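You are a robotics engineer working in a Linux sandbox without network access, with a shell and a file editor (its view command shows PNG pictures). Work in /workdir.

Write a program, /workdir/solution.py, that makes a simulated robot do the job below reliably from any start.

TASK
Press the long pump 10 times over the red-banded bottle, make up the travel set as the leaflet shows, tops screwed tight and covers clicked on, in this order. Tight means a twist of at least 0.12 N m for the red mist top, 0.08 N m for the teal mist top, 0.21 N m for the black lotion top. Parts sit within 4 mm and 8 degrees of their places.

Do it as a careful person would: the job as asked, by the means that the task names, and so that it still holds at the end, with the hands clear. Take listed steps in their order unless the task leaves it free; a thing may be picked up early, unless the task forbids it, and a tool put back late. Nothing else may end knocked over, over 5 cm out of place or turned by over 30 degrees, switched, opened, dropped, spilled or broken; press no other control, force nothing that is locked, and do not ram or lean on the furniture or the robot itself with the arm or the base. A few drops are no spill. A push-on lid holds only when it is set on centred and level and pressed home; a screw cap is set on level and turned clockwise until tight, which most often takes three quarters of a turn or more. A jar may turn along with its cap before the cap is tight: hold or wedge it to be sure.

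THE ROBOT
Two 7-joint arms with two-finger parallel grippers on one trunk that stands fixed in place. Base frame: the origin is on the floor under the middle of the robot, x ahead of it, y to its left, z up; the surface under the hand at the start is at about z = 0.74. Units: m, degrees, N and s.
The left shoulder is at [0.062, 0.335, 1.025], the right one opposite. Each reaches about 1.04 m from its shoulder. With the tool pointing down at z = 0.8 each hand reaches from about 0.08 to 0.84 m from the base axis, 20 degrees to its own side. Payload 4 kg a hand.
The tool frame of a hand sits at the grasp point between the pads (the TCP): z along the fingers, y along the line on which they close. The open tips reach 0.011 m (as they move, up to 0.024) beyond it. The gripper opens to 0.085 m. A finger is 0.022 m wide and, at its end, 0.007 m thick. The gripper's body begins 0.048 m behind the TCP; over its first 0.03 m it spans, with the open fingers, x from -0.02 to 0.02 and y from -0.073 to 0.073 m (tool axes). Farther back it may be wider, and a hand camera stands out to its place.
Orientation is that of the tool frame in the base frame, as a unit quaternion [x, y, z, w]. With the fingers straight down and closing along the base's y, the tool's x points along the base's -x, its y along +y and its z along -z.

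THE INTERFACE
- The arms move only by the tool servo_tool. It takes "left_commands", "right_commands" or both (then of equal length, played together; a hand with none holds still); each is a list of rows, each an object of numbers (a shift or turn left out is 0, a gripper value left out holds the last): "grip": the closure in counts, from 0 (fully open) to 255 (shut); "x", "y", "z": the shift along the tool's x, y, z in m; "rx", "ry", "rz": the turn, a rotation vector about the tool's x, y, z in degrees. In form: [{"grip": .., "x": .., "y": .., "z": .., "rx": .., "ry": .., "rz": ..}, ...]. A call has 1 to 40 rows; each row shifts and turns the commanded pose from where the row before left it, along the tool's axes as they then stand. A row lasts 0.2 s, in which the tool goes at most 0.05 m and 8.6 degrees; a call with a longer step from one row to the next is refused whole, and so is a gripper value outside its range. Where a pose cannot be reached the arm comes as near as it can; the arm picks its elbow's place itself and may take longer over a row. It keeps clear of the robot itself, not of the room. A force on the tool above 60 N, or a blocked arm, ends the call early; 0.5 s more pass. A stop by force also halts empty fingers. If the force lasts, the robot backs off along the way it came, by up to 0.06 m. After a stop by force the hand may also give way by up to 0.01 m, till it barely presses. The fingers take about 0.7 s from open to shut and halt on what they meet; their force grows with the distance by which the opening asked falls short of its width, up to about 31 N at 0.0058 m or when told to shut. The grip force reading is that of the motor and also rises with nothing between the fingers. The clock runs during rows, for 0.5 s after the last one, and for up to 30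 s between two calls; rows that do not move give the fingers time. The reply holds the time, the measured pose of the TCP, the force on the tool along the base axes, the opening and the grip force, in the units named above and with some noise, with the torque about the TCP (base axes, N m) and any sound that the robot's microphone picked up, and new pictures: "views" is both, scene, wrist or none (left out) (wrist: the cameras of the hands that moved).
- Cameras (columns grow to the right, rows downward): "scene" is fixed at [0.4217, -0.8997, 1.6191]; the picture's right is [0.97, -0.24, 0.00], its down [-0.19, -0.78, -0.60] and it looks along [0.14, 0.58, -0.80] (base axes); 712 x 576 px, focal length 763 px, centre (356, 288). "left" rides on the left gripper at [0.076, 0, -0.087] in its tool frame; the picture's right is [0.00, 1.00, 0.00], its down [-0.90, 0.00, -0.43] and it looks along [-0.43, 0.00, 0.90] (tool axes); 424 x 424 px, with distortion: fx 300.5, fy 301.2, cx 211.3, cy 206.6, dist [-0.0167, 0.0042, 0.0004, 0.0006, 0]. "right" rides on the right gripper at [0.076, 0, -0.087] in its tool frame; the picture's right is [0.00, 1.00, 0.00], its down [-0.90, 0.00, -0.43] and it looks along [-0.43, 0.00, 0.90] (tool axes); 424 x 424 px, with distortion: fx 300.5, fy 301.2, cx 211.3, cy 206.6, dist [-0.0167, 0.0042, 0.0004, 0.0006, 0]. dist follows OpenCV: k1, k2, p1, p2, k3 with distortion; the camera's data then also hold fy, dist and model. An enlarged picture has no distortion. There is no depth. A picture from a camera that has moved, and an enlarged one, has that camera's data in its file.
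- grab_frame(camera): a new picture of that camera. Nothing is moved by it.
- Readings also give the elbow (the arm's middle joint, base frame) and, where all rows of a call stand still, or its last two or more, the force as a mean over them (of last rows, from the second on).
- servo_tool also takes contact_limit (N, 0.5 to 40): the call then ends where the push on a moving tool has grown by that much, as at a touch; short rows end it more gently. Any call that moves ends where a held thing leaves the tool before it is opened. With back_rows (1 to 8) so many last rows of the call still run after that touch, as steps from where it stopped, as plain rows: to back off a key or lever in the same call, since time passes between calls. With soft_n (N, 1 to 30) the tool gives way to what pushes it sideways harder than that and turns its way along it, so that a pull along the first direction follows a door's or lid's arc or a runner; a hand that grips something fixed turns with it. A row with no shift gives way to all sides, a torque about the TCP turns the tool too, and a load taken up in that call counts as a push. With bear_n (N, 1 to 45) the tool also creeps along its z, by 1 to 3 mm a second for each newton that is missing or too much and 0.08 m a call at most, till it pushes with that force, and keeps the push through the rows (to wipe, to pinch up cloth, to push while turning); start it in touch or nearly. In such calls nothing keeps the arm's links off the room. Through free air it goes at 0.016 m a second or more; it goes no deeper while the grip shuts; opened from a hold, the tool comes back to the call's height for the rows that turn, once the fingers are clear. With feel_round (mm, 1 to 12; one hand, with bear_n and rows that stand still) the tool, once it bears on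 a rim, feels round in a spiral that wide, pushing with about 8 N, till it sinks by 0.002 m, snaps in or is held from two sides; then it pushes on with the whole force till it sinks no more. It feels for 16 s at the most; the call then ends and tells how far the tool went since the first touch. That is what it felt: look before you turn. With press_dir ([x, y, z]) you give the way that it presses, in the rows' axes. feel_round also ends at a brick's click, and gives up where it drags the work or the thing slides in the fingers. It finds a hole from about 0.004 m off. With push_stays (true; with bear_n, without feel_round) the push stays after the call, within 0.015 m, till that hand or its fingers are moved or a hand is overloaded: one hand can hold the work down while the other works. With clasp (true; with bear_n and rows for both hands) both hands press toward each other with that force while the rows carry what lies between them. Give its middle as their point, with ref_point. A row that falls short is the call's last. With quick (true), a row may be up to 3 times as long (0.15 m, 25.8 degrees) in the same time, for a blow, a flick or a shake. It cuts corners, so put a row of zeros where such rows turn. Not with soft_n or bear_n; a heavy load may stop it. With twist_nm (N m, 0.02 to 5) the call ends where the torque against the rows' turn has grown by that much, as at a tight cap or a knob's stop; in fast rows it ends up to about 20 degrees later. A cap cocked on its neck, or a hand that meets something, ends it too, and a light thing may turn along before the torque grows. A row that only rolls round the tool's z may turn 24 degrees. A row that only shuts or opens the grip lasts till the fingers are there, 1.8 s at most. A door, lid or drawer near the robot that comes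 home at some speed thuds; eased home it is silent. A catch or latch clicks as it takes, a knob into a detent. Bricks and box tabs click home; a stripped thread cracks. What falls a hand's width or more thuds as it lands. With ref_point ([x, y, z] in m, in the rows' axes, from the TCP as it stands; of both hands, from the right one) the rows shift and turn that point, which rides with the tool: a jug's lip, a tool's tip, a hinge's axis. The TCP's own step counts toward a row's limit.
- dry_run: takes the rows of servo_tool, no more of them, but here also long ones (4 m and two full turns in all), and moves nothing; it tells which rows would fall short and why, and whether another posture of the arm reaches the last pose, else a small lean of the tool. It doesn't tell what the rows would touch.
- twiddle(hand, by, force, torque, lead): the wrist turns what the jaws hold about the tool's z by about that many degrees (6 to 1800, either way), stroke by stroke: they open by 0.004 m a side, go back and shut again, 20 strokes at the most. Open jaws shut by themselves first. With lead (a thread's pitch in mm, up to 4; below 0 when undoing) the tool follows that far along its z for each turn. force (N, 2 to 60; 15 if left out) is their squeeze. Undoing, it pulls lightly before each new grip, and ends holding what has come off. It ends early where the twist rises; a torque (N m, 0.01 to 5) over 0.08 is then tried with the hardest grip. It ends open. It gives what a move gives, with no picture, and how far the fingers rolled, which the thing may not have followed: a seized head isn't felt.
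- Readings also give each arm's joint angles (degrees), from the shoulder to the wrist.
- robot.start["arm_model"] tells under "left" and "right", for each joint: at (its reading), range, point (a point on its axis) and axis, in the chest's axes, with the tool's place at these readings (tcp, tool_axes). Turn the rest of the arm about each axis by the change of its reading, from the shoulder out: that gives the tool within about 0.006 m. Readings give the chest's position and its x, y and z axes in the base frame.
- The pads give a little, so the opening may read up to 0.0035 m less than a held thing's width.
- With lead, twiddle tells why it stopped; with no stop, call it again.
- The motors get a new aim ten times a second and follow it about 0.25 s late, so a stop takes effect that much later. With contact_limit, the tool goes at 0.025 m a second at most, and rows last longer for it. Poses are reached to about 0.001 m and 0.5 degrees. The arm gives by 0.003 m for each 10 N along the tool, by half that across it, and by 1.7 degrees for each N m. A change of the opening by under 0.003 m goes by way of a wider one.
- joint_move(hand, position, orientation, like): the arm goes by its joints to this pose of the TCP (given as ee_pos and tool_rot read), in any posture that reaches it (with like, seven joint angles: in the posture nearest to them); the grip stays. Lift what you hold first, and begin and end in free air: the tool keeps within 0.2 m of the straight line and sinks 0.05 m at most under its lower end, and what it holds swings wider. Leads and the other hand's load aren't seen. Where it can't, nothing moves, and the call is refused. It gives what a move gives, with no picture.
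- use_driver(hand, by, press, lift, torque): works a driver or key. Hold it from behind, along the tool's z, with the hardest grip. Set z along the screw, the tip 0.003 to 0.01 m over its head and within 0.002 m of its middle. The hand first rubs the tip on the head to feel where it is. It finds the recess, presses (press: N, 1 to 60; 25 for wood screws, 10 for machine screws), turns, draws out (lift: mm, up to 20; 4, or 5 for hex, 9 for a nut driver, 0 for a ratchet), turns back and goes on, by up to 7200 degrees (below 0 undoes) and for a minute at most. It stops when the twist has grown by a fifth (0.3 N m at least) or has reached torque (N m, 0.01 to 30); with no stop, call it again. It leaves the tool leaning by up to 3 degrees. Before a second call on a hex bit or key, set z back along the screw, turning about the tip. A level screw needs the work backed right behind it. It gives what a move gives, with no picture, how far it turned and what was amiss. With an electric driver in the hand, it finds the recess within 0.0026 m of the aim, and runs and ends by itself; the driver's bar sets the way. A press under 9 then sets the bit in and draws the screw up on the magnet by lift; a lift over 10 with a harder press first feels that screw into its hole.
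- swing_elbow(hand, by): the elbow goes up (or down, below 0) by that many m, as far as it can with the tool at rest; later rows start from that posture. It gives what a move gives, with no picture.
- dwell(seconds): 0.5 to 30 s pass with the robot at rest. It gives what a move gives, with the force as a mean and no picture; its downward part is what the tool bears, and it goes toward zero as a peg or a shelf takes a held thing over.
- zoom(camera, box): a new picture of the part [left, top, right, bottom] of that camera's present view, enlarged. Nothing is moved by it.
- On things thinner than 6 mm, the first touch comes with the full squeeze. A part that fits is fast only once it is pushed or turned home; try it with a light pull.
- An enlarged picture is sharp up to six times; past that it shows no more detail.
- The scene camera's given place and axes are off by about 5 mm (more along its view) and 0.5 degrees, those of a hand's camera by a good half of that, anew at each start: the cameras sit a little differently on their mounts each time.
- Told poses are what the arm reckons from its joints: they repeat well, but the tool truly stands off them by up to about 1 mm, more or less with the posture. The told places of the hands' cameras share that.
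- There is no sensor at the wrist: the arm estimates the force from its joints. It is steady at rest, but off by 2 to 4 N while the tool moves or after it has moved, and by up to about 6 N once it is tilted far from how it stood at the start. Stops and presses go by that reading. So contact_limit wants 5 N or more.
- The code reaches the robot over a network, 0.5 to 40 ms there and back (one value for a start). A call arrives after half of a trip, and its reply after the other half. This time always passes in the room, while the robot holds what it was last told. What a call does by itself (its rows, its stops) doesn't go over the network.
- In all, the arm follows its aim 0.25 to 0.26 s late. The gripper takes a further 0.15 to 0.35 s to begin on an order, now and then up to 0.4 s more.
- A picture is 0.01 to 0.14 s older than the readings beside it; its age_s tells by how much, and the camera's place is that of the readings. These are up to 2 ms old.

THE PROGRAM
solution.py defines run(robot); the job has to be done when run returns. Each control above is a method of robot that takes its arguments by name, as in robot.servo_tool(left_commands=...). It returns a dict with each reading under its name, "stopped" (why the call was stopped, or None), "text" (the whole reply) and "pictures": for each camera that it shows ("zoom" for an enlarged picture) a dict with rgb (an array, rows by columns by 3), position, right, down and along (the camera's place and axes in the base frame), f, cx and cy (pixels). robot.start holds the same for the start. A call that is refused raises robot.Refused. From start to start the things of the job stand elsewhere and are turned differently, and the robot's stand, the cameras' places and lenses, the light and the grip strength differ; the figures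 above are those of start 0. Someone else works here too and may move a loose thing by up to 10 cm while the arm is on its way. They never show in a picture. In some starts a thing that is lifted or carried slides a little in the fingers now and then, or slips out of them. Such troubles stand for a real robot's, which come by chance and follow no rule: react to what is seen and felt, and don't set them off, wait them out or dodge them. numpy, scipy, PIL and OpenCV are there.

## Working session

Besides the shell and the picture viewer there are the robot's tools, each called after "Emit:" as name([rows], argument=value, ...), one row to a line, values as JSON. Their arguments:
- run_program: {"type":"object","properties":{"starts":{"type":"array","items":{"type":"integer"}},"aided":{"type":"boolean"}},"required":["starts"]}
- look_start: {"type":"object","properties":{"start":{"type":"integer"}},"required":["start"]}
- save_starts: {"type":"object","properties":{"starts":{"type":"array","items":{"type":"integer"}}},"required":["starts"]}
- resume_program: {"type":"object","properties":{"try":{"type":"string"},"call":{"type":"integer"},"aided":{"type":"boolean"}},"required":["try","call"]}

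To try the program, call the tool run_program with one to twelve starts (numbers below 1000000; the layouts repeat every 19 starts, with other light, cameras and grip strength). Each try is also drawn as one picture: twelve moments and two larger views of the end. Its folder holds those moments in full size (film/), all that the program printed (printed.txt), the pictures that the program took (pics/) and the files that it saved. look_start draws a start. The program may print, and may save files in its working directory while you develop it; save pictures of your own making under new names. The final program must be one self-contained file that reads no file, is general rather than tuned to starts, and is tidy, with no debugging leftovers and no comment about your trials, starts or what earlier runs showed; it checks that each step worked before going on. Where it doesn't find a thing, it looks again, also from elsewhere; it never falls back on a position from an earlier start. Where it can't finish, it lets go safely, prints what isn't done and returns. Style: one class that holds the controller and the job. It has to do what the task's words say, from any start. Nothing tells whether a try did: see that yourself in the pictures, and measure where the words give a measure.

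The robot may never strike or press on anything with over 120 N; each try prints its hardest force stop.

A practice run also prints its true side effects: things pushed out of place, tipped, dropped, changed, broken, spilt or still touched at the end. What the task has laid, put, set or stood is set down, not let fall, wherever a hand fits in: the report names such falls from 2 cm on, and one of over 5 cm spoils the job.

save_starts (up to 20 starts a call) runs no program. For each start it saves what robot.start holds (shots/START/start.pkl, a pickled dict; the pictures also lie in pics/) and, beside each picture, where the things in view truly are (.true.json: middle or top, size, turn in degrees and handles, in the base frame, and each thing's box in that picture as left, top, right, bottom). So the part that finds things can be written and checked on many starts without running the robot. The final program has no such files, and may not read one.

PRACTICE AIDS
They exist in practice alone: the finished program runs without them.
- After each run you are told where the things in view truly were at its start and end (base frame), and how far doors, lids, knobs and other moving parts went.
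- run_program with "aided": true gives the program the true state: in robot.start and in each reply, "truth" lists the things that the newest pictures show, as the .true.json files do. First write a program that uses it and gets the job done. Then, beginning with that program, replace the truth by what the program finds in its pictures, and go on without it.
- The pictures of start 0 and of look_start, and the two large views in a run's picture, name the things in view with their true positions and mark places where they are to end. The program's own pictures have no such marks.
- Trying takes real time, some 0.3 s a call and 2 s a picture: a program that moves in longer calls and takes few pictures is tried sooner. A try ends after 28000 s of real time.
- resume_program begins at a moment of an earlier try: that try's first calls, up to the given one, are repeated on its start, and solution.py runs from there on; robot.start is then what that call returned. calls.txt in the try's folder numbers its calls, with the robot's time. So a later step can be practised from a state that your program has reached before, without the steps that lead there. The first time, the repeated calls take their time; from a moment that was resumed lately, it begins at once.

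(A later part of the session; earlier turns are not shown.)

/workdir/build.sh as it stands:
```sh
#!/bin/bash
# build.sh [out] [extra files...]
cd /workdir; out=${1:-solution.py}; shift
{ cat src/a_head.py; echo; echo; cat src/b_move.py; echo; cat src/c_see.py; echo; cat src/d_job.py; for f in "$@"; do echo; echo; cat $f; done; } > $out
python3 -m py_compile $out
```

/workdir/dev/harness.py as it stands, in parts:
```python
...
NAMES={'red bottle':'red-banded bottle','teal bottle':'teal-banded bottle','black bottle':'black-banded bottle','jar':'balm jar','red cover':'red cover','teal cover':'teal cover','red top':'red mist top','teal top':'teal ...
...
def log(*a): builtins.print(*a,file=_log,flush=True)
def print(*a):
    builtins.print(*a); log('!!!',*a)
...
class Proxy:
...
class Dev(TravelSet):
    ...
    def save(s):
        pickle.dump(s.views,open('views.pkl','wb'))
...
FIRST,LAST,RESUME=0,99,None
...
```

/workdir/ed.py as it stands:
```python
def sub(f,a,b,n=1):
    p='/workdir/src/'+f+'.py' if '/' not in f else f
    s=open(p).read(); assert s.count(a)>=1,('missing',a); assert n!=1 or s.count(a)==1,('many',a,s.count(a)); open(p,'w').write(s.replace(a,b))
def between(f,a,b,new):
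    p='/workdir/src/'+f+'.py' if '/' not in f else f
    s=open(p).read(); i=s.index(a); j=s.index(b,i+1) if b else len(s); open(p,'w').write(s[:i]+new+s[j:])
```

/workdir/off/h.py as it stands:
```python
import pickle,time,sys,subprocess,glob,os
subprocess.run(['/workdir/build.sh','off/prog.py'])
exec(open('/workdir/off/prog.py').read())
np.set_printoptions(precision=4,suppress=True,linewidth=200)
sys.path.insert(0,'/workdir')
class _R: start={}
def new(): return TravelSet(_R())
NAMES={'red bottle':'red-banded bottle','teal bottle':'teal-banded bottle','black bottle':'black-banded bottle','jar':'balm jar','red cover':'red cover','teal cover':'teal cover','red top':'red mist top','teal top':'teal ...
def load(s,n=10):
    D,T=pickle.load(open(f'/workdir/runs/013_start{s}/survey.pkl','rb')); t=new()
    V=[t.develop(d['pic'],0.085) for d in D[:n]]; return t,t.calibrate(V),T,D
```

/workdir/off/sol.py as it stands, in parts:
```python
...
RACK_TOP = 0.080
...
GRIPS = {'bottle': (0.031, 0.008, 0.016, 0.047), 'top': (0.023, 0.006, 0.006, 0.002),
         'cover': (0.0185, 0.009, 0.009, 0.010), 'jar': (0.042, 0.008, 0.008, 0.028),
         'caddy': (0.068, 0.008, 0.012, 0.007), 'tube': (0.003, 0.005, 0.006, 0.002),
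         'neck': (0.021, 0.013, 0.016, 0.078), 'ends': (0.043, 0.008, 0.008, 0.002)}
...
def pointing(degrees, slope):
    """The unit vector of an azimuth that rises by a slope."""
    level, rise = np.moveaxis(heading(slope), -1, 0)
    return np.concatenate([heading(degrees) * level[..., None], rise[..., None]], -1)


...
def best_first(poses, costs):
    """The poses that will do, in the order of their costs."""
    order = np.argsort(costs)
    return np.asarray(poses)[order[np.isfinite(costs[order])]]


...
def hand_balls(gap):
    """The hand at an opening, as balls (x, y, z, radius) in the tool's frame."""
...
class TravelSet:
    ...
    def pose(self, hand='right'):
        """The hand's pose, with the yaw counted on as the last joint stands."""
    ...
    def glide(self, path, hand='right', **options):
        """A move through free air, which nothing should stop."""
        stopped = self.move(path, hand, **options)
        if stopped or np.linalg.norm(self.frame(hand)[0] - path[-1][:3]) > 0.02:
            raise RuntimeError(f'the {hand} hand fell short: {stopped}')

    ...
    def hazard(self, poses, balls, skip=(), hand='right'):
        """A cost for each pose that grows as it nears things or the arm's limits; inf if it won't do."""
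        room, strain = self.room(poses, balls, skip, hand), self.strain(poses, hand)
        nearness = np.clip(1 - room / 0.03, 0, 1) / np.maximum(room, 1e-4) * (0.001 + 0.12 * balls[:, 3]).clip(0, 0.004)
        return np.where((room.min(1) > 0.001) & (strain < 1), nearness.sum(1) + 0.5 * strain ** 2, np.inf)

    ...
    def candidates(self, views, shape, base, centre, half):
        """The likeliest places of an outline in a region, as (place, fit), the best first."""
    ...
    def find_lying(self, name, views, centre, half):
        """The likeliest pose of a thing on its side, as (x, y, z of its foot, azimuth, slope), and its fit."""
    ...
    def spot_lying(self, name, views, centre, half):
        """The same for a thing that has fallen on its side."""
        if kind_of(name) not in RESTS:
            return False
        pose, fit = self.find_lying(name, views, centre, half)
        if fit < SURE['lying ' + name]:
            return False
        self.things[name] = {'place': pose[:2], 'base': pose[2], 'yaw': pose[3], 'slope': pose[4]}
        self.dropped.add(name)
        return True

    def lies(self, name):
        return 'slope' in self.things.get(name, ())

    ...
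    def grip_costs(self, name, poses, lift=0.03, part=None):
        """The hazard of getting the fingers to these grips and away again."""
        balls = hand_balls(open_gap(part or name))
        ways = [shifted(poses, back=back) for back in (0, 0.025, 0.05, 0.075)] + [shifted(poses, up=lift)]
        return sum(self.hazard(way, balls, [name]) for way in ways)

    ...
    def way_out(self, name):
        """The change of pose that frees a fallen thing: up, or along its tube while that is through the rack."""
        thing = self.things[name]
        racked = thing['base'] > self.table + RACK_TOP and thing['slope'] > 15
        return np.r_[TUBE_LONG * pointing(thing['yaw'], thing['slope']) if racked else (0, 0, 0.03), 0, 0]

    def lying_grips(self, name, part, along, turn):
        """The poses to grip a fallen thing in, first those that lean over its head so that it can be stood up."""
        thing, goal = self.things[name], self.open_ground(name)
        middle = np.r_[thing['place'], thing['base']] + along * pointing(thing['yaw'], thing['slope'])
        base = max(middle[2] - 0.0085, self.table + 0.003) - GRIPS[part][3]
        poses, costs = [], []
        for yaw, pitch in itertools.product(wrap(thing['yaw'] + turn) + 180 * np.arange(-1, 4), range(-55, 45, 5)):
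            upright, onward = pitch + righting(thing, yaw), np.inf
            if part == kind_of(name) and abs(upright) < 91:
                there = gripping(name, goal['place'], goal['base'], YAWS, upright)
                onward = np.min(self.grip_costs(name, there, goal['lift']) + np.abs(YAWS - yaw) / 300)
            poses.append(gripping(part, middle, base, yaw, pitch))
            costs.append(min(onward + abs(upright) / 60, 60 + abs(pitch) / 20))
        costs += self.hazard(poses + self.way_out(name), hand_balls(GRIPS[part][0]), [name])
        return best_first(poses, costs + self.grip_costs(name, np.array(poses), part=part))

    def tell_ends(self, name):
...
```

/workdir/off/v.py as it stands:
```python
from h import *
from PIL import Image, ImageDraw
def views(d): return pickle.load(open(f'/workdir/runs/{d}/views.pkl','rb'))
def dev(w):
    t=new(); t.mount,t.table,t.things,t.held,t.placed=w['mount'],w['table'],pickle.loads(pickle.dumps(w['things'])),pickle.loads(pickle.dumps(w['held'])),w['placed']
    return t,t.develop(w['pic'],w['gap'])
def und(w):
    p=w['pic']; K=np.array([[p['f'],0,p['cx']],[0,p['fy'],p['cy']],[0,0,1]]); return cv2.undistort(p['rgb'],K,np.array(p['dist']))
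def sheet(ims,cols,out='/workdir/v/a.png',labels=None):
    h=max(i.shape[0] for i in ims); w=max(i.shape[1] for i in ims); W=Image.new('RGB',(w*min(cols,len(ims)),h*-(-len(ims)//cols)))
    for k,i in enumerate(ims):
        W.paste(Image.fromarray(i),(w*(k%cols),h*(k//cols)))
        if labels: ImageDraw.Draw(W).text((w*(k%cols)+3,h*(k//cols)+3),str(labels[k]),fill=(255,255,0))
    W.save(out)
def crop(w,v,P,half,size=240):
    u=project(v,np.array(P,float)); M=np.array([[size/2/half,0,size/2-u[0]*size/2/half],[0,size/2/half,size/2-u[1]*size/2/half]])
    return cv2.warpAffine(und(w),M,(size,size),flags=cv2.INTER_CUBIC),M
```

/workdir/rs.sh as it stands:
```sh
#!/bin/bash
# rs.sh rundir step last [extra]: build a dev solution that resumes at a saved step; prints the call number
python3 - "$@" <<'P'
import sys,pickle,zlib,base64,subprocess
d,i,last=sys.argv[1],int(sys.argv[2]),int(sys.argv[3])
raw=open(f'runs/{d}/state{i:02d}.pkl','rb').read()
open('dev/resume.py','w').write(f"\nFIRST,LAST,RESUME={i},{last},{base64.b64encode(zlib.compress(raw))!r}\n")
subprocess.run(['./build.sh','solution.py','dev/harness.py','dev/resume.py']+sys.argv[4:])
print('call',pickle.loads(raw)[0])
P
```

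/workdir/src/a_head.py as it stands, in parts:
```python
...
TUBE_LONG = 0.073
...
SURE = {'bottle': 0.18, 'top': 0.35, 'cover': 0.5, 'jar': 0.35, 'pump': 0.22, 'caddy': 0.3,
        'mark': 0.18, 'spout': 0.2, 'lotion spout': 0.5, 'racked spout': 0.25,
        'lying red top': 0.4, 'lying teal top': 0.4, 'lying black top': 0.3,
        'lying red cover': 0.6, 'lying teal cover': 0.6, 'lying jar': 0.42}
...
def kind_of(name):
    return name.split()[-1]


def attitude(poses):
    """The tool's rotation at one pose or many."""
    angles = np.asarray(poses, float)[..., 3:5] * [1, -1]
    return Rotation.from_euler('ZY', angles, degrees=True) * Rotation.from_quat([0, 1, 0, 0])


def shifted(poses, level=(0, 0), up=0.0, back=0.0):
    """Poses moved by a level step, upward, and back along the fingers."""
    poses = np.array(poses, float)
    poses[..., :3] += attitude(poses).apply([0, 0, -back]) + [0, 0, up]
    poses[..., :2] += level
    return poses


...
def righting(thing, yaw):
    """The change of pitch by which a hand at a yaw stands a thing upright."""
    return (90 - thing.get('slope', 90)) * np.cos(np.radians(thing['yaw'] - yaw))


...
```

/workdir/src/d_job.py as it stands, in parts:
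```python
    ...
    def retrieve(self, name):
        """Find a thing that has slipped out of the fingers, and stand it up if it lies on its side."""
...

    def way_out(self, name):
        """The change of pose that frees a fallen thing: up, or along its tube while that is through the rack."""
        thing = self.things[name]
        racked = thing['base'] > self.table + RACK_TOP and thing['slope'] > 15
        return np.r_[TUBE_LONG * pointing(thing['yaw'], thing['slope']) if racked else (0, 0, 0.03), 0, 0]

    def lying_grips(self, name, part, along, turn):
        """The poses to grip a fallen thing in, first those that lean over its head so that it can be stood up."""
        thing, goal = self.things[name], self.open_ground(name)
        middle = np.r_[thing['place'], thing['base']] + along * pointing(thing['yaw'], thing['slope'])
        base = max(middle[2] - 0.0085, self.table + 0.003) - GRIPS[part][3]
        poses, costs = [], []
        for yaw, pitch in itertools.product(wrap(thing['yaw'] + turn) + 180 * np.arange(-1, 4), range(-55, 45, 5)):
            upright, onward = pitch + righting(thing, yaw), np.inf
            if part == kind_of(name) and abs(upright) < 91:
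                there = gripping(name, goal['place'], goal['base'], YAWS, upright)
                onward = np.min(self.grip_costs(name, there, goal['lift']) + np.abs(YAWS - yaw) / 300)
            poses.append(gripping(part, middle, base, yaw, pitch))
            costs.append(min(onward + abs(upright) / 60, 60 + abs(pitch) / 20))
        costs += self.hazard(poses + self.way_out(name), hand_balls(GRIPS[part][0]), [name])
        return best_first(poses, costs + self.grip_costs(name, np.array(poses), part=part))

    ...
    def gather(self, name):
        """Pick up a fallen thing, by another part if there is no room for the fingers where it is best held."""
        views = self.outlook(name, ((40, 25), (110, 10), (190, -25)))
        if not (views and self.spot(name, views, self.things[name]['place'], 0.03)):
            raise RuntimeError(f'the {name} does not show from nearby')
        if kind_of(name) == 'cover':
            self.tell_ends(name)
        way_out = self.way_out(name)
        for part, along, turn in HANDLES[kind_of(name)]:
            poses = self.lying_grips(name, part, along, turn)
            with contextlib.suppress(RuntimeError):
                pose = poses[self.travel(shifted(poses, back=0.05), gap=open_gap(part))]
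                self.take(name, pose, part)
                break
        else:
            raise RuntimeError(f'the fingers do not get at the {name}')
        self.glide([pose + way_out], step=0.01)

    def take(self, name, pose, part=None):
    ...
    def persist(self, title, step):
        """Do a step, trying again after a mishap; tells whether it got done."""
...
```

```bash
cd /workdir && rm -f off/sol.py && export PYTHONPATH=$PYTHONPATH:off OMP_NUM_THREADS=1 && python3 - <<'E'
from ed import *
sub('d_job','''        costs += self.hazard(poses + self.way_out(name), hand_balls(GRIPS[part][0]), [name])
        return best_first(poses, costs + self.grip_costs(name, np.array(poses), part=part))
''','''        leaving = self.hazard(poses + self.way_out(name), hand_balls(GRIPS[part][0]), [name])
        return best_first(poses, costs + leaving + self.grip_costs(name, np.array(poses), part=part))
''')
E
cat > off/q3.py <<'E'
from v import *
V=views('035_start89')
T=V[36]['truth'][NAMES['teal top']]; print(T)
t=dev(V[35])[0]; vs=[dev(w)[1] for w in V[35:38]]
t0=time.time()
p,f=t.find_lying('teal top',vs,t.things['teal top']['place'],0.14)
print(p,f,(p[:3]-0.026*pointing(p[3],p[4])-T['centre'])*1000,time.time()-t0)
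for slot_try in (vs,vs[:1],vs[1:]):
    print([ (np.round((pl-t.things['teal top']['place'])*1000),round(ft,2)) for pl,ft in t.candidates(slot_try,t.shapes['teal top'],t.table+RACK_TOP,t.things['teal top']['place'],0.14)[:2]])
E
python3 off/q3.py
```

```text
{'name': 'teal mist top', 'centre': [0.651, -0.271, 0.814], 'size': [0.023, 0.023, 0.094], 'yaw': -158.0, 'tilt': 54, 'foot_top_z': [0.775, 0.853]}
[ 0.665  -0.2549  0.8268 51.5276 34.1549] 0.3552903054758455 [ 0.6103 -0.7433 -1.8174] 4.681609153747559
[(array([15., 17.]), 0.36), (array([-72.,  15.]), 0.04)]
[(array([23., 28.]), 0.74), (array([-119.,    7.]), 0.1)]
[(array([14., 17.]), 0.3), (array([-72.,  15.]), 0.05)]
```

```bash
cd /workdir && export PYTHONPATH=$PYTHONPATH:off OMP_NUM_THREADS=1 && python3 - <<'E'
from ed import *
sub('c_see','''        if fit < SURE['lying ' + name]:
            return False
''','''        tube_hidden = self.leans_in_rack(name, pose[:2], pose[2])
        if fit < SURE['lying ' + name] * (0.7 if tube_hidden else 1):
            return False
''')
sub('c_see','''    def lies(self, name):''','''    def leans_in_rack(self, name, place, base):
        """Whether a fallen top with its foot there still has its tube through its slot."""
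        return name in self.slots and base > self.table + RACK_TOP and np.linalg.norm(place - self.slots[name]) < 0.035

    def lies(self, name):''')
sub('d_job','''        racked = thing['base'] > self.table + RACK_TOP and thing['slope'] > 15
''','''        racked = self.leans_in_rack(name, thing['place'], thing['base'])
''')
E
cat > dev/r89.py <<'E'
class Dev5(Dev):
    def find_lying(s,name,views,centre,half):
        p,f=super().find_lying(name,views,centre,half); T=s.robot.T.get(NAMES[name],{})
        c=p[:3]+{'top':-0.026,'jar':0.0215,'cover':0.014}[kind_of(name)]*pointing(p[3],p[4])
        log('    lying',len(views),'fit %.2f'%f,p,'err',((c-T.get('centre',0))*1000).round(1),'tilt',T.get('tilt',0),'age',s.robot.n-s.robot.seen.get(T.get('name'),0)); return p,f
    def take(s,name,pose,part=None):
        log('    TAKE',name,part,pose); super().take(name,pose,part)
def begin(robot):
    n,state=pickle.loads(zlib.decompress(base64.b64decode(RESUME)))
    job=Dev5(Proxy(robot,255)); job.__dict__.update(state); job.robot.job=job; job.dropped.add('teal top'); return job
E
./rs.sh 035_start89 8 9 dev/r89.py; sed -n 252,258p runs/035_start89/calls.txt | cut -c1-150
```

```text
call 245
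252 382.1 s servo_tool
253 383.2 s servo_tool
254 383.9 s servo_tool
255 385.7 s servo_tool
256 385.8 s dry_run
257 390.9 s servo_tool
258 391.6 s servo_tool
```

Emit:
resume_program(try="035_start89", call=255, aided=true)

```text
start 89: the program ran to its end; ended at 555 s after 109 calls; force stops 0; side effects: none; picture: runs/036_start89/film.png
truly, at the start (base frame, m): long pump middle [0.633, -0.622, 0.94], slid to -0.0 (shut 0.0, open 0.02); red-banded bottle middle [0.555, -0.488, 0.785], turned -154.0 degrees; bamboo caddy middle [0.359, -0.437, 0.755], turned -48.0 degrees; teal-banded bottle middle [0.572, -0.313, 0.785], turned 136.0 degrees; black-banded bottle middle [0.629, -0.392, 0.785], turned 15.0 degrees; balm jar middle [0.622, -0.482, 0.762], turned 53.0 degrees; red mist top middle [0.644, -0.22, 0.794], turned -169.0 degrees; red cover middle [0.527, -0.243, 0.754], turned 11.0 degrees; teal mist top middle [0.654, -0.267, 0.794], turned -169.0 degrees; teal cover middle [0.534, -0.175, 0.754], turned 11.0 degrees; black lotion top middle [0.635, -0.173, 0.793], turned -169.0 degrees; red arcade button middle [0.52, -0.015, 0.754], turned 0.0 degrees; blue arcade button middle [0.52, -0.075, 0.754], turned 0.0 degrees; black lotion pump middle [0.63, -0.174, 0.851], slid to -0.0 (shut 0.0, open 0.006); red arcade button middle [0.58, -0.015, 0.754], turned 0.0 degrees; yellow arcade button middle [0.58, -0.075, 0.754], turned 0.0 degrees
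truly, at the end (base frame, m): long pump middle [0.634, -0.623, 0.94], slid to -0.0 (shut 0.0, open 0.02); red-banded bottle middle [0.32, -0.471, 0.791], turned -83.0 degrees; bamboo caddy middle [0.389, -0.443, 0.755], turned 23.0 degrees; teal-banded bottle middle [0.364, -0.453, 0.791], turned 145.0 degrees; black-banded bottle middle [0.408, -0.435, 0.791], turned 22.0 degrees; balm jar middle [0.622, -0.482, 0.762], turned 53.0 degrees; red mist top middle [0.32, -0.471, 0.799], turned -27.0 degrees; red cover middle [0.527, -0.243, 0.754], turned 11.0 degrees; teal mist top middle [0.364, -0.453, 0.799], turned 30.0 degrees; teal cover middle [0.534, -0.175, 0.754], turned 11.0 degrees; black lotion top middle [0.642, -0.171, 0.793], turned 52.0 degrees; teal mist button middle [0.364, -0.453, 0.857], slid to -0.0 (shut 0.0, open 0.005); red mist button middle [0.32, -0.471, 0.857], slid to -0.0 (shut 0.0, open 0.005); arcade stick case middle [0.605, 0.175, 0.787], turned -90.0 degrees; long-spouted pump top middle [0.647, -0.628, 0.829], turned -114.0 degrees; red arcade button middle [0.52, -0.015, 0.754], turned 0.0 degrees
truly, parts that move: long pump slides from 0 (shut) to 20 (open) mm: -0 at the start, -0 to 20 on the way, -0 at the end; black lotion pump slides from 0 (shut) to 6 (open) mm: -0 at the start, -0 to -0 on the way, -0 at the end; teal mist button slides from 0 (shut) to 5 (open) mm: -0 at the start, -0 to -0 on the way, -0 at the end; red mist button slides from 0 (shut) to 5 (open) mm: -0 at the start, -0 to -0 on the way, -0 at the end
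The travel set is made up.
```

```bash
cd /workdir && sed -n 1,75p runs/036_start89/log.txt | cut -c1-200
```

```text
== 8 the teal top  call 255 clock 385.7
  #257 390.9 r23  [ 0.6077 -0.3168  0.9453] y46.8 p20.2 F [1.0, -2.0, 0.4] Tz -0.01 g 0.0851 j [33, 48, 76, 92, -68, 81, -80]  
  #258 391.6 r1 views=wrist [ 0.6078 -0.3168  0.945 ] y46.9 p20.1 F [0.6, -2.8, 0.3] Tz 0.03 g 0.0851 j [33, 48, 76, 92, -68, 81, -80]  
  #260 393.6 r7  [ 0.6606 -0.3049  0.9541] y96.6 p9.9 F [0.1, -1.7, -0.6] Tz -0.22 g 0.0851 j [21, 56, 66, 57, -57, 97, -55]  
  #261 394.4 r1 views=wrist [ 0.6606 -0.3044  0.9546] y96.4 p10.0 F [-0.2, -1.8, -0.3] Tz -0.19 g 0.0851 j [21, 56, 66, 57, -57, 97, -56]  
  #263 397.1 r10  [ 0.6323 -0.26    0.9575] y167.0 p-10.3 F [-0.7, -0.2, 0.2] Tz -0.17 g 0.0851 j [42, 45, 64, 79, -42, 70, 9]  
  #264 397.8 r1 views=wrist [ 0.6324 -0.2602  0.9574] y166.9 p-10.3 F [-0.4, -0.4, 0.5] Tz -0.08 g 0.0851 j [42, 45, 64, 79, -42, 70, 9]  
    lying 3 fit 0.36 [ 0.6649 -0.2544  0.8262 51.5712 33.8133] err [ 0.4 -0.3 -2.3] tilt 54 age 0
    spot True fit 0.33 teal top err [13.9 16.6] tilt 54 z [0.775, 0.853]/0.8262 yaw -158.0/52 (age 0)
  #266 407.0 r16  [ 0.608  -0.3172  0.9389] y47.4 p25.2 F [0.2, -1.3, 0.2] Tz -0.07 g 0.0851 j [31, 47, 75, 96, -72, 81, -74]  
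  #267 407.7 r1 views=wrist [ 0.608  -0.3169  0.9388] y47.7 p25.1 F [0.0, -1.5, 0.2] Tz 0.09 g 0.0851 j [31, 47, 75, 96, -72, 81, -74]  
  #269 410.2 r9  [ 0.6835 -0.2889  0.9543] y117.4 p9.6 F [-0.2, -1.7, -0.4] Tz -0.2 g 0.0851 j [17, 60, 62, 43, -56, 103, -44]  
  #270 410.9 r1 views=wrist [ 0.6835 -0.2891  0.9542] y117.3 p9.7 F [-0.3, -2.6, 0.1] Tz -0.15 g 0.0851 j [17, 60, 62, 43, -56, 103, -44]  
  #272 413.7 r11  [ 0.5985 -0.2755  0.9454] y198.0 p-25.1 F [0.9, -1.2, -0.1] Tz 0.13 g 0.0851 j [37, 28, 50, 106, -50, 42, 58]  
  #273 414.4 r1 views=wrist [ 0.5987 -0.2758  0.9452] y197.7 p-25.2 F [0.4, -2.1, -0.1] Tz 0.26 g 0.0851 j [36, 28, 50, 105, -50, 42, 58]  
    lying 3 fit 0.40 [ 0.6645 -0.2551  0.8271 51.7138 32.2374] err [-0.1 -1.3 -0.8] tilt 54 age 0
    spot True fit 0.00 teal top err [13.5 15.9] tilt 54 z [0.775, 0.853]/0.8271 yaw -158.0/52 (age 0)
  #275 421.7 r21  [ 0.6722 -0.2444  0.8979] y51.6 p-5.2 F [0.8, -0.5, 1.1] Tz 0.0 g 0.0364 j [33, 67, 78, 53, -59, 96, -110]  
    TAKE teal top top [ 0.6694 -0.2488  0.8476 51.7138 -5.    ]
  #276 424.4 r11 conta=7 [ 0.67   -0.2504  0.8473] y51.6 p-4.6 F [-0.5, -1.4, 0.5] Tz 0.1 g 0.0364 j [34, 70, 77, 59, -62, 91, -106]  
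  #277 425.1 r1  [ 0.6688 -0.2485  0.8479] y52.2 p-5.3 F [0.0, -1.7, -0.5] Tz 0.07 g 0.0364 j [35, 70, 77, 59, -61, 91, -106]  
  #278 425.9 r1  [ 0.6689 -0.2484  0.8482] y52.2 p-5.2 F [0.0, -1.7, -0.3] Tz 0.05 g 0.0364 j [35, 70, 77, 59, -61, 91, -106]  
  #279 426.6 r1  [ 0.6694 -0.2493  0.8467] y52.2 p-5.2 F [-1.1, -1.5, 0.5] Tz -0.07 g 0.0364 j [34, 70, 77, 58, -61, 91, -106]  
  #280 427.6 r1  [ 0.6693 -0.2492  0.8468] y52.2 p-5.2 F [-1.3, -1.1, 0.9] Tz 0.01 g 0.0229 j [34, 70, 77, 58, -61, 91, -106]  
  #281 429.8 r8  [ 0.7077 -0.2002  0.8868] y51.7 p-4.9 F [-1.2, -0.5, -1.5] Tz -0.14 g 0.0223 j [29, 70, 75, 37, -62, 100, -121]  
      ~ black lotion top [0.635, -0.173, 0.793] -> [0.642, -0.154, 0.799] yaw -151.0 tilt 16
      ~ drying stand [0.644, -0.22, 0.78] -> [0.667, -0.198, 0.801] yaw -60.0 tilt 16
  #283 432.6 r10  [ 0.648  -0.2759  0.9276] y49.9 p52.7 F [1.7, -1.3, 1.0] Tz 0.29 g 0.0223 j [19, 51, 61, 106, -100, 88, -50]  
      ~ IN HAND teal mist top [ 0.  -0.6  0.4] [0.656, -0.265, 0.885] yaw -150.0 tilt 4
      ~ black lotion top [0.642, -0.154, 0.799] -> [0.64, -0.172, 0.793] yaw 161.0 tilt 0
      ~ drying stand [0.667, -0.198, 0.801] -> [0.65, -0.218, 0.78] yaw -79.0 tilt 0
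  #284 433.3 r1  [ 0.6464 -0.2752  0.928 ] y49.9 p52.7 F [1.3, -1.5, 1.1] Tz 0.34 g 0.0223 j [20, 50, 61, 106, -100, 87, -50]  
  #285 434.4 r3 conta=7 [ 0.6479 -0.2754  0.9138] y49.9 p52.8 F [1.7, -1.1, 0.3] Tz 0.27 g 0.0223 j [19, 52, 60, 106, -101, 88, -49]  
  #286 435.1 r1  [ 0.6472 -0.276   0.9127] y49.9 p52.8 F [1.5, -1.1, 0.0] Tz 0.17 g 0.0223 j [19, 53, 60, 106, -101, 88, -49]  
  #287 439.6 r19 conta=6 [ 0.6479 -0.2758  0.8451] y49.9 p52.8 F [1.9, -1.0, 1.3] Tz 0.17 g 0.0223 j [17, 60, 55, 108, -108, 88, -41] stopped in row 19 (right hand): the force on the tool changed by a
    lower left 0.0026 teal top err [ 0.2 -1.1] tilt 4 z [0.755, 0.851]/0.8282 yaw -150.0/50 (age 0)
  #288 440.7 r1  [ 0.6479 -0.2758  0.845 ] y49.9 p52.8 F [2.0, -1.0, 0.6] Tz 0.16 g 0.0364 j [17, 60, 55, 108, -108, 88, -41]  
      ~ teal mist top [0.656, -0.265, 0.803] -> [0.66, -0.265, 0.794] yaw -151.0 tilt 0
  #289 442.0 r4  [ 0.6118 -0.3188  0.8879] y49.8 p53.0 F [1.2, -2.0, -0.3] Tz 0.2 g 0.0364 j [12, 54, 59, 111, -99, 92, -39]  
    released teal top err [-4.5 -1. ] tilt 0 z [0.747, 0.84]/0.8186 yaw -151.0/50 (age 0)
  #291 443.6 r5  [ 0.6082 -0.3168  0.9453] y46.7 p19.7 F [-0.4, -1.6, 0.4] Tz 0.03 g 0.0851 j [34, 50, 79, 92, -69, 83, -80]  
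  #292 444.3 r1 views=wrist [ 0.6083 -0.3158  0.9444] y46.8 p19.7 F [-0.6, -1.8, 0.0] Tz 0.12 g 0.0851 j [34, 50, 79, 92, -69, 83, -80]  
  #294 446.3 r7  [ 0.6598 -0.3052  0.9548] y96.6 p9.8 F [-1.4, -2.4, 0.3] Tz -0.21 g 0.0851 j [22, 56, 68, 57, -58, 98, -55]  
  #295 447.0 r1 views=wrist [ 0.6598 -0.305   0.9547] y96.4 p10.0 F [-1.7, -2.2, 0.4] Tz -0.17 g 0.0851 j [22, 56, 68, 58, -59, 98, -55]  
  #297 449.7 r10  [ 0.6328 -0.2609  0.9574] y166.8 p-10.4 F [1.0, -1.5, -0.5] Tz -0.04 g 0.0851 j [43, 46, 67, 79, -44, 71, 11]  
  #298 450.4 r1 views=wrist [ 0.6331 -0.2607  0.9577] y166.7 p-10.4 F [0.6, -1.4, 0.3] Tz 0.15 g 0.0851 j [43, 46, 67, 79, -44, 72, 11]  
    spot True fit 0.91 teal top err [ 1.5 -0.1] tilt 0 z [0.747, 0.84]/0.8186 yaw -151.0/50 (age 0)
  #300 452.8 r7  [ 0.6491 -0.2744  0.9196] y220.1 p-9.9 F [0.6, -1.9, 0.2] Tz -0.06 g 0.0356 j [27, 45, 49, 77, -43, 69, 66]  
  #301 453.5 r1 views=wrist [ 0.6491 -0.2748  0.9195] y220.0 p-9.9 F [0.2, -2.7, -0.6] Tz -0.11 g 0.0356 j [27, 45, 49, 77, -43, 69, 66]  
    spot True fit 0.97 teal top err [1.7 0.2] tilt 0 z [0.747, 0.84]/0.8186 yaw -151.0/50 (age 0)
  #303 454.3 r1  [ 0.6516 -0.2742  0.906 ] y220.0 p-9.9 F [0.4, -2.6, 0.5] Tz -0.01 g 0.0356 j [27, 46, 48, 78, -44, 67, 66]  
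    TAKE teal top None [  0.6593  -0.2668   0.8464 220.     -10.    ]
  #304 457.5 r13 conta=7 [ 0.6588 -0.2678  0.8451] y219.8 p-10.2 F [-1.3, -2.8, -0.6] Tz 0.07 g 0.0356 j [26, 51, 45, 80, -48, 61, 69]  
  #305 458.2 r1  [ 0.6586 -0.2655  0.8468] y220.0 p-10.2 F [0.0, -1.4, -0.6] Tz 0.07 g 0.0356 j [27, 50, 45, 80, -48, 60, 69]  
  #306 458.9 r1  [ 0.6592 -0.2667  0.8467] y220.0 p-10.2 F [-0.6, -1.1, -0.8] Tz 0.05 g 0.0356 j [27, 50, 45, 80, -48, 60, 69]  
  #307 460.0 r1  [ 0.6592 -0.2667  0.8466] y220.0 p-10.2 F [-0.7, -1.4, -1.1] Tz 0.03 g 0.0223 j [27, 50, 45, 80, -48, 60, 69]  
  #308 460.7 r1 views=wrist [ 0.6592 -0.2667  0.8467] y220.0 p-10.2 F [-0.6, -1.3, -1.2] Tz 0.03 g 0.0223 j [27, 50, 45, 80, -48, 60, 69]  
  #309 462.4 r6  [ 0.6601 -0.266   0.9315] y219.9 p-9.9 F [1.2, -2.8, -0.4] Tz -0.03 g 0.0223 j [27, 46, 48, 73, -43, 72, 63]  
  #311 466.9 r19  [ 0.351  -0.4644  0.9523] y222.2 p-9.8 F [-0.7, -1.0, -0.2] Tz 0.25 g 0.0223 j [22, 10, 65, 121, -23, 56, 98]  
  #312 467.6 r1 views=wrist [ 0.3509 -0.4643  0.9522] y222.2 p-9.8 F [-0.4, -0.2, 0.2] Tz 0.07 g 0.0223 j [22, 10, 65, 121, -23, 56, 98]  
    load teal top err [1.1 0.7] tilt 0 z [0.852, 0.946]/0.9242 yaw -149.0/52 (age 0) slid 0.0 seen [ 0.5 -0.3  0.1]
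    sight shift [ 1.  -0.4] fit 0.60 [ 0.3651 -0.4518]
  #314 469.2 l5  [ 0.3411 -0.394   0.805 ] y112.2 p-80.1 F [3.0, 3.2, -1.2] Tz -0.6 g 0.0389 j [65, 71, -7, 95, 0, -66, 6]  
  #315 470.1 l2  [ 0.3491 -0.4123  0.8005] y112.1 p-79.9 F [2.1, 3.5, -1.1] Tz -0.48 g 0.0389 j [65, 72, -6, 91, 0, -63, 6]  
  #316 471.8 l6 conta=7 [ 0.3603 -0.44    0.7959] y112.1 p-79.9 F [2.2, 2.7, -1.3] Tz -0.38 g 0.0389 j [65, 74, -6, 84, 0, -58, 6]  
  #317 472.5 l1  [ 0.3602 -0.44    0.7959] y112.1 p-79.9 F [2.4, 3.0, -1.2] Tz -0.41 g 0.0389 j [65, 74, -6, 84, 0, -58, 6]  
  #318 473.6 l1  [ 0.3601 -0.44    0.7958] y112.2 p-79.9 F [2.3, 3.3, -1.6] Tz -0.43 g 0.0308 j [65, 74, -6, 84, 0, -58, 6]  
  #320 474.4 r1  [ 0.3519 -0.464   0.952 ] y222.1 p-10.3 F [-0.7, -2.1, -0.4] Tz -0.18 g 0.0223 j [21, 10, 64, 121, -24, 56, 99]  
  #321 475.1 r1 views=wrist [ 0.352  -0.4638  0.952 ] y222.2 p-10.3 F [-0.3, -1.9, -0.3] Tz -0.12 g 0.0223 j [21, 10, 64, 121, -24, 56, 99]  
    load teal top err [1.4 0.3] tilt 0 z [0.852, 0.946]/0.9240 yaw -149.0/52 (age 0) slid 0.0 seen [ 0.5 -0.3  0.1]
    sight shift [0.4 0.3] fit 0.60 [ 0.3655 -0.4515]
  #322 475.9 r1  [ 0.3628 -0.4533  0.9521] y222.2 p-9.7 F [-1.2, -2.0, -1.9] Tz -0.01 g 0.0223 j [23, 11, 64, 120, -24, 56, 96]  
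  #323 479.9 r17 conta=7 [ 0.3637 -0.453   0.8694] y222.3 p-10.2 F [-0.5, -1.5, -0.4] Tz 0.08 g 0.0223 j [10, 23, 54, 128, -42, 45, 116]  
  #324 480.7 r1  [ 0.3631 -0.4533  0.8689] y222.3 p-10.2 F [-0.9, -1.9, -0.6] Tz 0.12 g 0.0223 j [10, 23, 54, 128, -42, 45, 116]  
  #325 482.3 r5 conta=6 [ 0.363  -0.4532  0.8574] y222.2 p-9.8 F [-1.1, -1.7, 1.0] Tz 0.11 g 0.0223 j [9, 24, 52, 129, -44, 44, 118] stopped in row 5 (right hand): the force on the tool changed by as 
```

```bash
cd /workdir && export PYTHONPATH=$PYTHONPATH:off OMP_NUM_THREADS=1 && python3 - <<'E'
from ed import *
between('d_job','    def way_out(','    def lying_grips(','''    def way_out(self, name, pose):
        """The path that frees a fallen thing from a grip: up, but a top that leans in the rack is righted first."""
        thing = self.things[name]
        if not self.leans_in_rack(name, thing['place'], thing['base']):
            return [shifted(pose, up=0.03)]
        slot = np.r_[self.slots[name], self.table + RACK_TOP]
        poses = pose + np.outer(np.linspace(0.2, 1, 5), [0, 0, 0, 0, righting(thing, pose[3])])
        poses[:, :3] = slot - attitude(poses).apply(attitude(pose).inv().apply(slot - pose[:3]))
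        return [*poses, shifted(poses[-1], up=TUBE_LONG)]

''')
sub('d_job','''        leaving = self.hazard(poses + self.way_out(name), hand_balls(GRIPS[part][0]), [name])
        return best_first(poses, costs + leaving + self.grip_costs(name, np.array(poses), part=part))
''','''            costs[-1] += self.hazard(self.way_out(name, poses[-1]), hand_balls(GRIPS[part][0]), [name]).max()
        return best_first(poses, costs + self.grip_costs(name, np.array(poses), part=part))
''')
sub('d_job','''        way_out = self.way_out(name)
''','')
sub('d_job','''                self.take(name, pose, part)
                break
''','''                path = self.way_out(name, pose)
                self.take(name, pose, part)
                break
''')
sub('d_job','''        self.glide([pose + way_out], step=0.01)
''','''        self.glide(path, step=0.01)
''')
E
cat ed.py; sed -n '/def way_out/,/def take/p' src/d_job.py; cat >> dev/r89.py <<'E'
def run(robot):
    job=begin(robot)
    try: job.title='x'; job.persist('x',lambda:job.retrieve('teal top'))
    finally: job.save()
E
./rs.sh 035_start89 8 9 dev/r89.py
```

```text
def sub(f,a,b,n=1):
    p='/workdir/src/'+f+'.py' if '/' not in f else f
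    s=open(p).read(); assert s.count(a)>=1,('missing',a); assert n!=1 or s.count(a)==1,('many',a,s.count(a)); open(p,'w').write(s.replace(a,b))
def between(f,a,b,new):
    p='/workdir/src/'+f+'.py' if '/' not in f else f
    s=open(p).read(); i=s.index(a); j=s.index(b,i+1) if b else len(s); open(p,'w').write(s[:i]+new+s[j:])
    def way_out(self, name, pose):
        """The path that frees a fallen thing from a grip: up, but a top that leans in the rack is righted first."""
        thing = self.things[name]
        if not self.leans_in_rack(name, thing['place'], thing['base']):
            return [shifted(pose, up=0.03)]
        slot = np.r_[self.slots[name], self.table + RACK_TOP]
        poses = pose + np.outer(np.linspace(0.2, 1, 5), [0, 0, 0, 0, righting(thing, pose[3])])
        poses[:, :3] = slot - attitude(poses).apply(attitude(pose).inv().apply(slot - pose[:3]))
        return [*poses, shifted(poses[-1], up=TUBE_LONG)]

    def lying_grips(self, name, part, along, turn):
        """The poses to grip a fallen thing in, first those that lean over its head so that it can be stood up."""
        thing, goal = self.things[name], self.open_ground(name)
        middle = np.r_[thing['place'], thing['base']] + along * pointing(thing['yaw'], thing['slope'])
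        base = max(middle[2] - 0.0085, self.table + 0.003) - GRIPS[part][3]
        poses, costs = [], []
        for yaw, pitch in itertools.product(wrap(thing['yaw'] + turn) + 180 * np.arange(-1, 4), range(-55, 45, 5)):
            upright, onward = pitch + righting(thing, yaw), np.inf
            if part == kind_of(name) and abs(upright) < 91:
                there = gripping(name, goal['place'], goal['base'], YAWS, upright)
                onward = np.min(self.grip_costs(name, there, goal['lift']) + np.abs(YAWS - yaw) / 300)
            poses.append(gripping(part, middle, base, yaw, pitch))
            costs.append(min(onward + abs(upright) / 60, 60 + abs(pitch) / 20))
            costs[-1] += self.hazard(self.way_out(name, poses[-1]), hand_balls(GRIPS[part][0]), [name]).max()
        return best_first(poses, costs + self.grip_costs(name, np.array(poses), part=part))

    def tell_ends(self, name):
        """See which end of a fallen cover is its foot: the shut end mirrors the table, the open one keeps its tint."""
        cover = self.things[name]
        outward = azimuth(cover['place'] - SHOULDER['right'][:2])
        views = self.outlook(name, [((cover['yaw'] - outward - 20) % 180 + 20, 20)])
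        if not views:
            raise RuntimeError(f'the ends of the {name} do not show')
        axis = COVER_TALL * pointing(cover['yaw'], 0)
        ends = np.r_[cover['place'], cover['base']] + np.outer([0, 1], axis)
        near = np.linalg.norm(ends - views[0]['place'], axis=1).argmin()
        spots = np.array([ends[near], ends.mean(0)])[:, None] + np.c_[np.zeros((5, 2)), np.linspace(-0.004, 0.004, 5)]
        end, side = (sample(views[0]['image'], project(views[0], spots)) @ TINTS[name.split()[0]][0]).mean(1)
        if (end < 0.45 * side) == (near == 0):
            cover.update(place=ends[1, :2], yaw=cover['yaw'] + 180)

    def gather(self, name):
        """Pick up a fallen thing, by another part if there is no room for the fingers where it is best held."""
        views = self.outlook(name, ((40, 25), (110, 10), (190, -25)))
        if not (views and self.spot(name, views, self.things[name]['place'], 0.03)):
            raise RuntimeError(f'the {name} does not show from nearby')
        if kind_of(name) == 'cover':
            self.tell_ends(name)
        for part, along, turn in HANDLES[kind_of(name)]:
            poses = self.lying_grips(name, part, along, turn)
            with contextlib.suppress(RuntimeError):
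                pose = poses[self.travel(shifted(poses, back=0.05), gap=open_gap(part))]
                path = self.way_out(name, pose)
                self.take(name, pose, part)
                break
        else:
            raise RuntimeError(f'the fingers do not get at the {name}')
        self.glide(path, step=0.01)

    def take(self, name, pose, part=None):
call 245
```

Emit:
resume_program(try="035_start89", call=255, aided=true)

```text
start 89: the program ran to its end; ended at 1278 s after 455 calls; force stops 0; side effects: top stand tipped; set teal/cap is still touched; picture: runs/037_start89/film.png
truly, at the start (base frame, m): long pump middle [0.633, -0.622, 0.94], slid to -0.0 (shut 0.0, open 0.02); red-banded bottle middle [0.555, -0.488, 0.785], turned -154.0 degrees; bamboo caddy middle [0.359, -0.437, 0.755], turned -48.0 degrees; teal-banded bottle middle [0.572, -0.313, 0.785], turned 136.0 degrees; black-banded bottle middle [0.629, -0.392, 0.785], turned 15.0 degrees; balm jar middle [0.622, -0.482, 0.762], turned 53.0 degrees; red mist top middle [0.644, -0.22, 0.794], turned -169.0 degrees; red cover middle [0.527, -0.243, 0.754], turned 11.0 degrees; teal mist top middle [0.654, -0.267, 0.794], turned -169.0 degrees; teal cover middle [0.534, -0.175, 0.754], turned 11.0 degrees; black lotion top middle [0.635, -0.173, 0.793], turned -169.0 degrees; red arcade button middle [0.52, -0.015, 0.754], turned 0.0 degrees; blue arcade button middle [0.52, -0.075, 0.754], turned 0.0 degrees; black lotion pump middle [0.63, -0.174, 0.851], slid to -0.0 (shut 0.0, open 0.006); red arcade button middle [0.58, -0.015, 0.754], turned 0.0 degrees; yellow arcade button middle [0.58, -0.075, 0.754], turned 0.0 degrees
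truly, at the end (base frame, m): long pump middle [0.634, -0.623, 0.94], slid to -0.0 (shut 0.0, open 0.02); red-banded bottle middle [0.319, -0.47, 0.791], turned -84.0 degrees; bamboo caddy middle [0.388, -0.442, 0.755], turned 23.0 degrees; teal-banded bottle middle [0.364, -0.452, 0.791], turned 146.0 degrees; black-banded bottle middle [0.407, -0.433, 0.791], turned 15.0 degrees; balm jar middle [0.622, -0.482, 0.762], turned 53.0 degrees; red mist top middle [0.319, -0.47, 0.799], turned -27.0 degrees; teal mist top middle [0.675, -0.151, 0.784], turned 169.0 degrees; black lotion top middle [0.448, -0.238, 0.755], turned 110.0 degrees; green arcade button middle [0.64, -0.074, 0.754], turned 1.0 degrees; red mist button middle [0.319, -0.47, 0.857], slid to -0.0 (shut 0.0, open 0.005); small arcade button middle [0.7, -0.045, 0.754], turned 0.0 degrees; teal mist button middle [0.667, -0.209, 0.785], slid to -0.0 (shut 0.0, open 0.005); blue arcade button middle [0.64, -0.015, 0.754], turned 0.0 degrees; yellow arcade button middle [0.58, -0.075, 0.754], turned 0.0 degrees; blue arcade button middle [0.52, -0.075, 0.754], turned 0.0 degrees
truly, parts that move: long pump slides from 0 (shut) to 20 (open) mm: -0 at the start, -0 to -0 on the way, -0 at the end; black lotion pump slides from 0 (shut) to 6 (open) mm: -0 at the start, -0 to -0 on the way, -0 at the end; teal mist button slides from 0 (shut) to 5 (open) mm: -0 at the start, -0 to -0 on the way, -0 at the end; red mist button slides from 0 (shut) to 5 (open) mm: -0 at the start, -0 to -0 on the way, -0 at the end
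x: the right hand has no clear way
x: the right hand has no clear way
x: the teal top could not be stood up
x: the teal top slipped out of the fingers
x: the fingers do not get at the teal top
x: the teal top does not show from nearby
x: the right hand has no clear way
x: the right hand has no clear way
```

```bash
cd /workdir && d=$(ls -d runs/037*) && sed -n 17,60p $d/log.txt | cut -c1-170
```

```text
    spot True fit 0.00 teal top err [26.  -6.5] tilt 90 z [0.74, 0.763]/0.7485 yaw 73.0/-18 (age 0)
  #275 421.1 r23  [ 0.732  -0.2214  0.8167] y342.3 p-5.0 F [-0.3, -1.7, 0.1] Tz -0.03 g 0.0364 j [12, 70, 20, 30, -20, 87, 160]  
    TAKE teal top top [  0.7276  -0.2192   0.7667 342.3299  -5.    ]
  #276 423.8 r11 conta=7 [ 0.7277 -0.2192  0.7656] y342.4 p-5.0 F [-0.4, -1.4, 0.4] Tz 0.06 g 0.0364 j [13, 72, 19, 35, -20, 80, 161]  
  #277 424.5 r1  [ 0.7274 -0.219   0.7667] y342.3 p-4.9 F [-1.0, -1.0, -0.3] Tz -0.02 g 0.0364 j [13, 71, 19, 35, -20, 80, 161]  
  #278 425.8 r1  [ 0.7274 -0.219   0.7669] y342.3 p-4.9 F [-0.6, -1.2, 0.0] Tz 0.03 g 0.0232 j [13, 71, 19, 35, -20, 80, 161]  
  #279 426.9 r3  [ 0.7274 -0.2191  0.7967] y342.3 p-4.9 F [-0.8, -0.6, -0.7] Tz -0.25 g 0.0232 j [13, 69, 19, 34, -19, 83, 160]  
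!!! x: the right hand has no clear way
  #280 432.2 r6  [ 0.7283 -0.2195  0.8519] y342.3 p-4.8 F [-0.7, -1.7, -2.0] Tz -0.19 g 0.0229 j [12, 67, 18, 29, -18, 90, 159]  
      ~ black lotion top [0.635, -0.173, 0.793] -> [0.64, -0.169, 0.817] yaw -172.0 tilt 13
      ~ drying stand [0.644, -0.22, 0.78] -> [0.649, -0.213, 0.796] yaw -81.0 tilt 13
!!! x: the right hand has no clear way
  #282 442.1 r17  [ 0.4367 -0.1805  0.7829] y280.2 p-5.3 F [-1.0, -2.3, -0.3] Tz 0.03 g 0.0229 j [38, 38, 29, 115, -40, 37, 120]  
      ~ red cover [0.527, -0.243, 0.754] -> [0.532, -0.266, 0.754] yaw -23.0 tilt 180
      ~ teal cover [0.534, -0.175, 0.754] -> [0.5, -0.213, 0.749] yaw -35.0 tilt 90
      ~ black lotion top [0.64, -0.169, 0.817] -> [0.449, -0.247, 0.755] yaw 98.0 tilt 95
      ~ drying stand [0.649, -0.213, 0.796] -> [0.541, -0.249, 0.769] yaw -43.0 tilt 100
  #283 443.9 r7 conta=6 [ 0.4362 -0.1802  0.7671] y280.3 p-4.9 F [-1.0, -1.4, 0.5] Tz 0.11 g 0.0229 j [36, 40, 27, 116, -42, 34, 121] stopped in row 7 (right hand): the f
  #284 445.0 r1  [ 0.4361 -0.1802  0.7671] y280.3 p-4.9 F [-1.1, -1.1, 0.2] Tz 0.13 g 0.0356 j [36, 40, 27, 116, -42, 34, 121]  
      ~ teal mist top [0.43, -0.145, 0.75] -> [0.427, -0.148, 0.758] yaw 42.0 tilt 99
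  #285 446.5 r4  [ 0.4376 -0.1863  0.8369] y280.3 p-4.9 F [-1.4, -2.3, 0.7] Tz -0.16 g 0.0356 j [40, 32, 33, 114, -32, 43, 113]  
    released teal top err [  7.7 -23.6] tilt 99 z [0.736, 0.779]/0.7487 yaw 41.0/-80 (age 0)
  #287 452.7 r28  [ 0.404  -0.2336  0.9444] y63.7 p19.9 F [0.0, -1.8, -0.5] Tz -0.16 g 0.0851 j [64, 41, 102, 124, -60, 83, -55]  
  #288 453.4 r1 views=wrist [ 0.4039 -0.2332  0.9447] y63.6 p19.9 F [-0.2, -2.4, -1.4] Tz -0.09 g 0.0851 j [65, 41, 102, 124, -60, 83, -56]  
  #290 455.4 r7  [ 0.451  -0.2074  0.9545] y113.7 p10.1 F [-0.7, -1.5, -0.3] Tz -0.15 g 0.0851 j [59, 43, 84, 101, -49, 87, -31]  
  #291 456.1 r1 views=wrist [ 0.4508 -0.2075  0.9547] y113.4 p10.2 F [-0.8, -1.2, -0.5] Tz -0.13 g 0.0851 j [59, 43, 85, 102, -49, 87, -31]  
  #293 458.7 r10  [ 0.411  -0.174   0.9574] y184.1 p-10.2 F [-0.4, -2.1, -0.2] Tz 0.01 g 0.0851 j [89, 27, 86, 116, -33, 55, 16]  
  #294 459.4 r1 views=wrist [ 0.4109 -0.1739  0.9575] y184.0 p-10.2 F [-0.4, -1.7, -0.8] Tz 0.13 g 0.0851 j [89, 27, 86, 116, -33, 55, 16]  
    lying 3 fit 0.73 [  0.4327  -0.1724   0.7512 281.3183  -9.1738] err [ 0.7  0.7 -2.6] tilt 99 age 0
    spot True fit 0.10 teal top err [  5.7 -24.4] tilt 99 z [0.736, 0.779]/0.7512 yaw 41.0/-79 (age 0)
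  #296 468.1 r16  [ 0.3963 -0.2465  0.9385] y63.6 p24.9 F [-0.4, -2.4, -0.7] Tz -0.06 g 0.0851 j [58, 38, 100, 129, -61, 82, -47]  
  #297 468.8 r1 views=wrist [ 0.3964 -0.2464  0.9384] y63.7 p24.8 F [-0.4, -2.5, -0.4] Tz -0.11 g 0.0851 j [59, 38, 99, 128, -61, 82, -47]  
  #299 471.2 r9  [ 0.4593 -0.2014  0.9545] y133.5 p9.8 F [-1.0, -1.5, -0.2] Tz -0.37 g 0.0851 j [57, 42, 78, 97, -45, 86, -17]  
  #300 471.9 r1 views=wrist [ 0.4594 -0.2014  0.9545] y133.5 p9.8 F [-1.2, -1.4, 0.4] Tz -0.21 g 0.0851 j [57, 42, 78, 97, -45, 86, -17]  
  #302 474.9 r11  [ 0.3702 -0.2141  0.9948] y213.9 p-25.0 F [1.5, -2.1, 1.0] Tz 0.2 g 0.0851 j [133, 15, 139, 131, -37, 46, 62]  
  #303 475.6 r1 views=wrist [ 0.3706 -0.2144  0.9948] y213.7 p-25.0 F [1.3, -1.6, -0.1] Tz 0.06 g 0.0851 j [133, 15, 139, 131, -37, 46, 62]  
    lying 3 fit 0.71 [  0.433   -0.1735   0.7534 281.2086  -7.1308] err [ 1.  -0.2 -1.4] tilt 99 age 0
    spot True fit 0.00 teal top err [  6.  -25.5] tilt 99 z [0.736, 0.779]/0.7534 yaw 41.0/-79 (age 0)
  #304 478.6 r3  [ 0.3696 -0.214   1.1003] y213.6 p-25.0 F [-0.2, -2.2, -0.3] Tz -0.02 g 0.0851 j [134, 22, 148, 115, -32, 69, 55]  
  #305 489.3 joint_move0  [ 0.43   -0.5001  1.1401] y359.9 p0.0 F [-1.0, -2.5, -1.4] Tz -0.09 g 0.0851 j [8, 15, 45, 76, -10, 94, -144]  
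  #307 498.2 r40  [ 0.4562 -0.2929  0.809 ] y281.4 p-55.2 F [-0.9, -0.6, -2.6] Tz -0.35 g 0.0356 j [114, -91, 98, 98, 37, 68, 84]  
  #308 499.1 r2  [ 0.445  -0.2338  0.7985] y281.4 p-55.2 F [-1.7, -2.2, 1.9] Tz -0.56 g 0.0356 j [118, -92, 100, 105, 40, 59, 79]  
      ~ red cover [0.532, -0.266, 0.754] -> [0.534, -0.261, 0.754] yaw -34.0 tilt 180
      ~ black lotion top [0.449, -0.247, 0.755] -> [0.448, -0.239, 0.755] yaw 108.0 tilt 95
```

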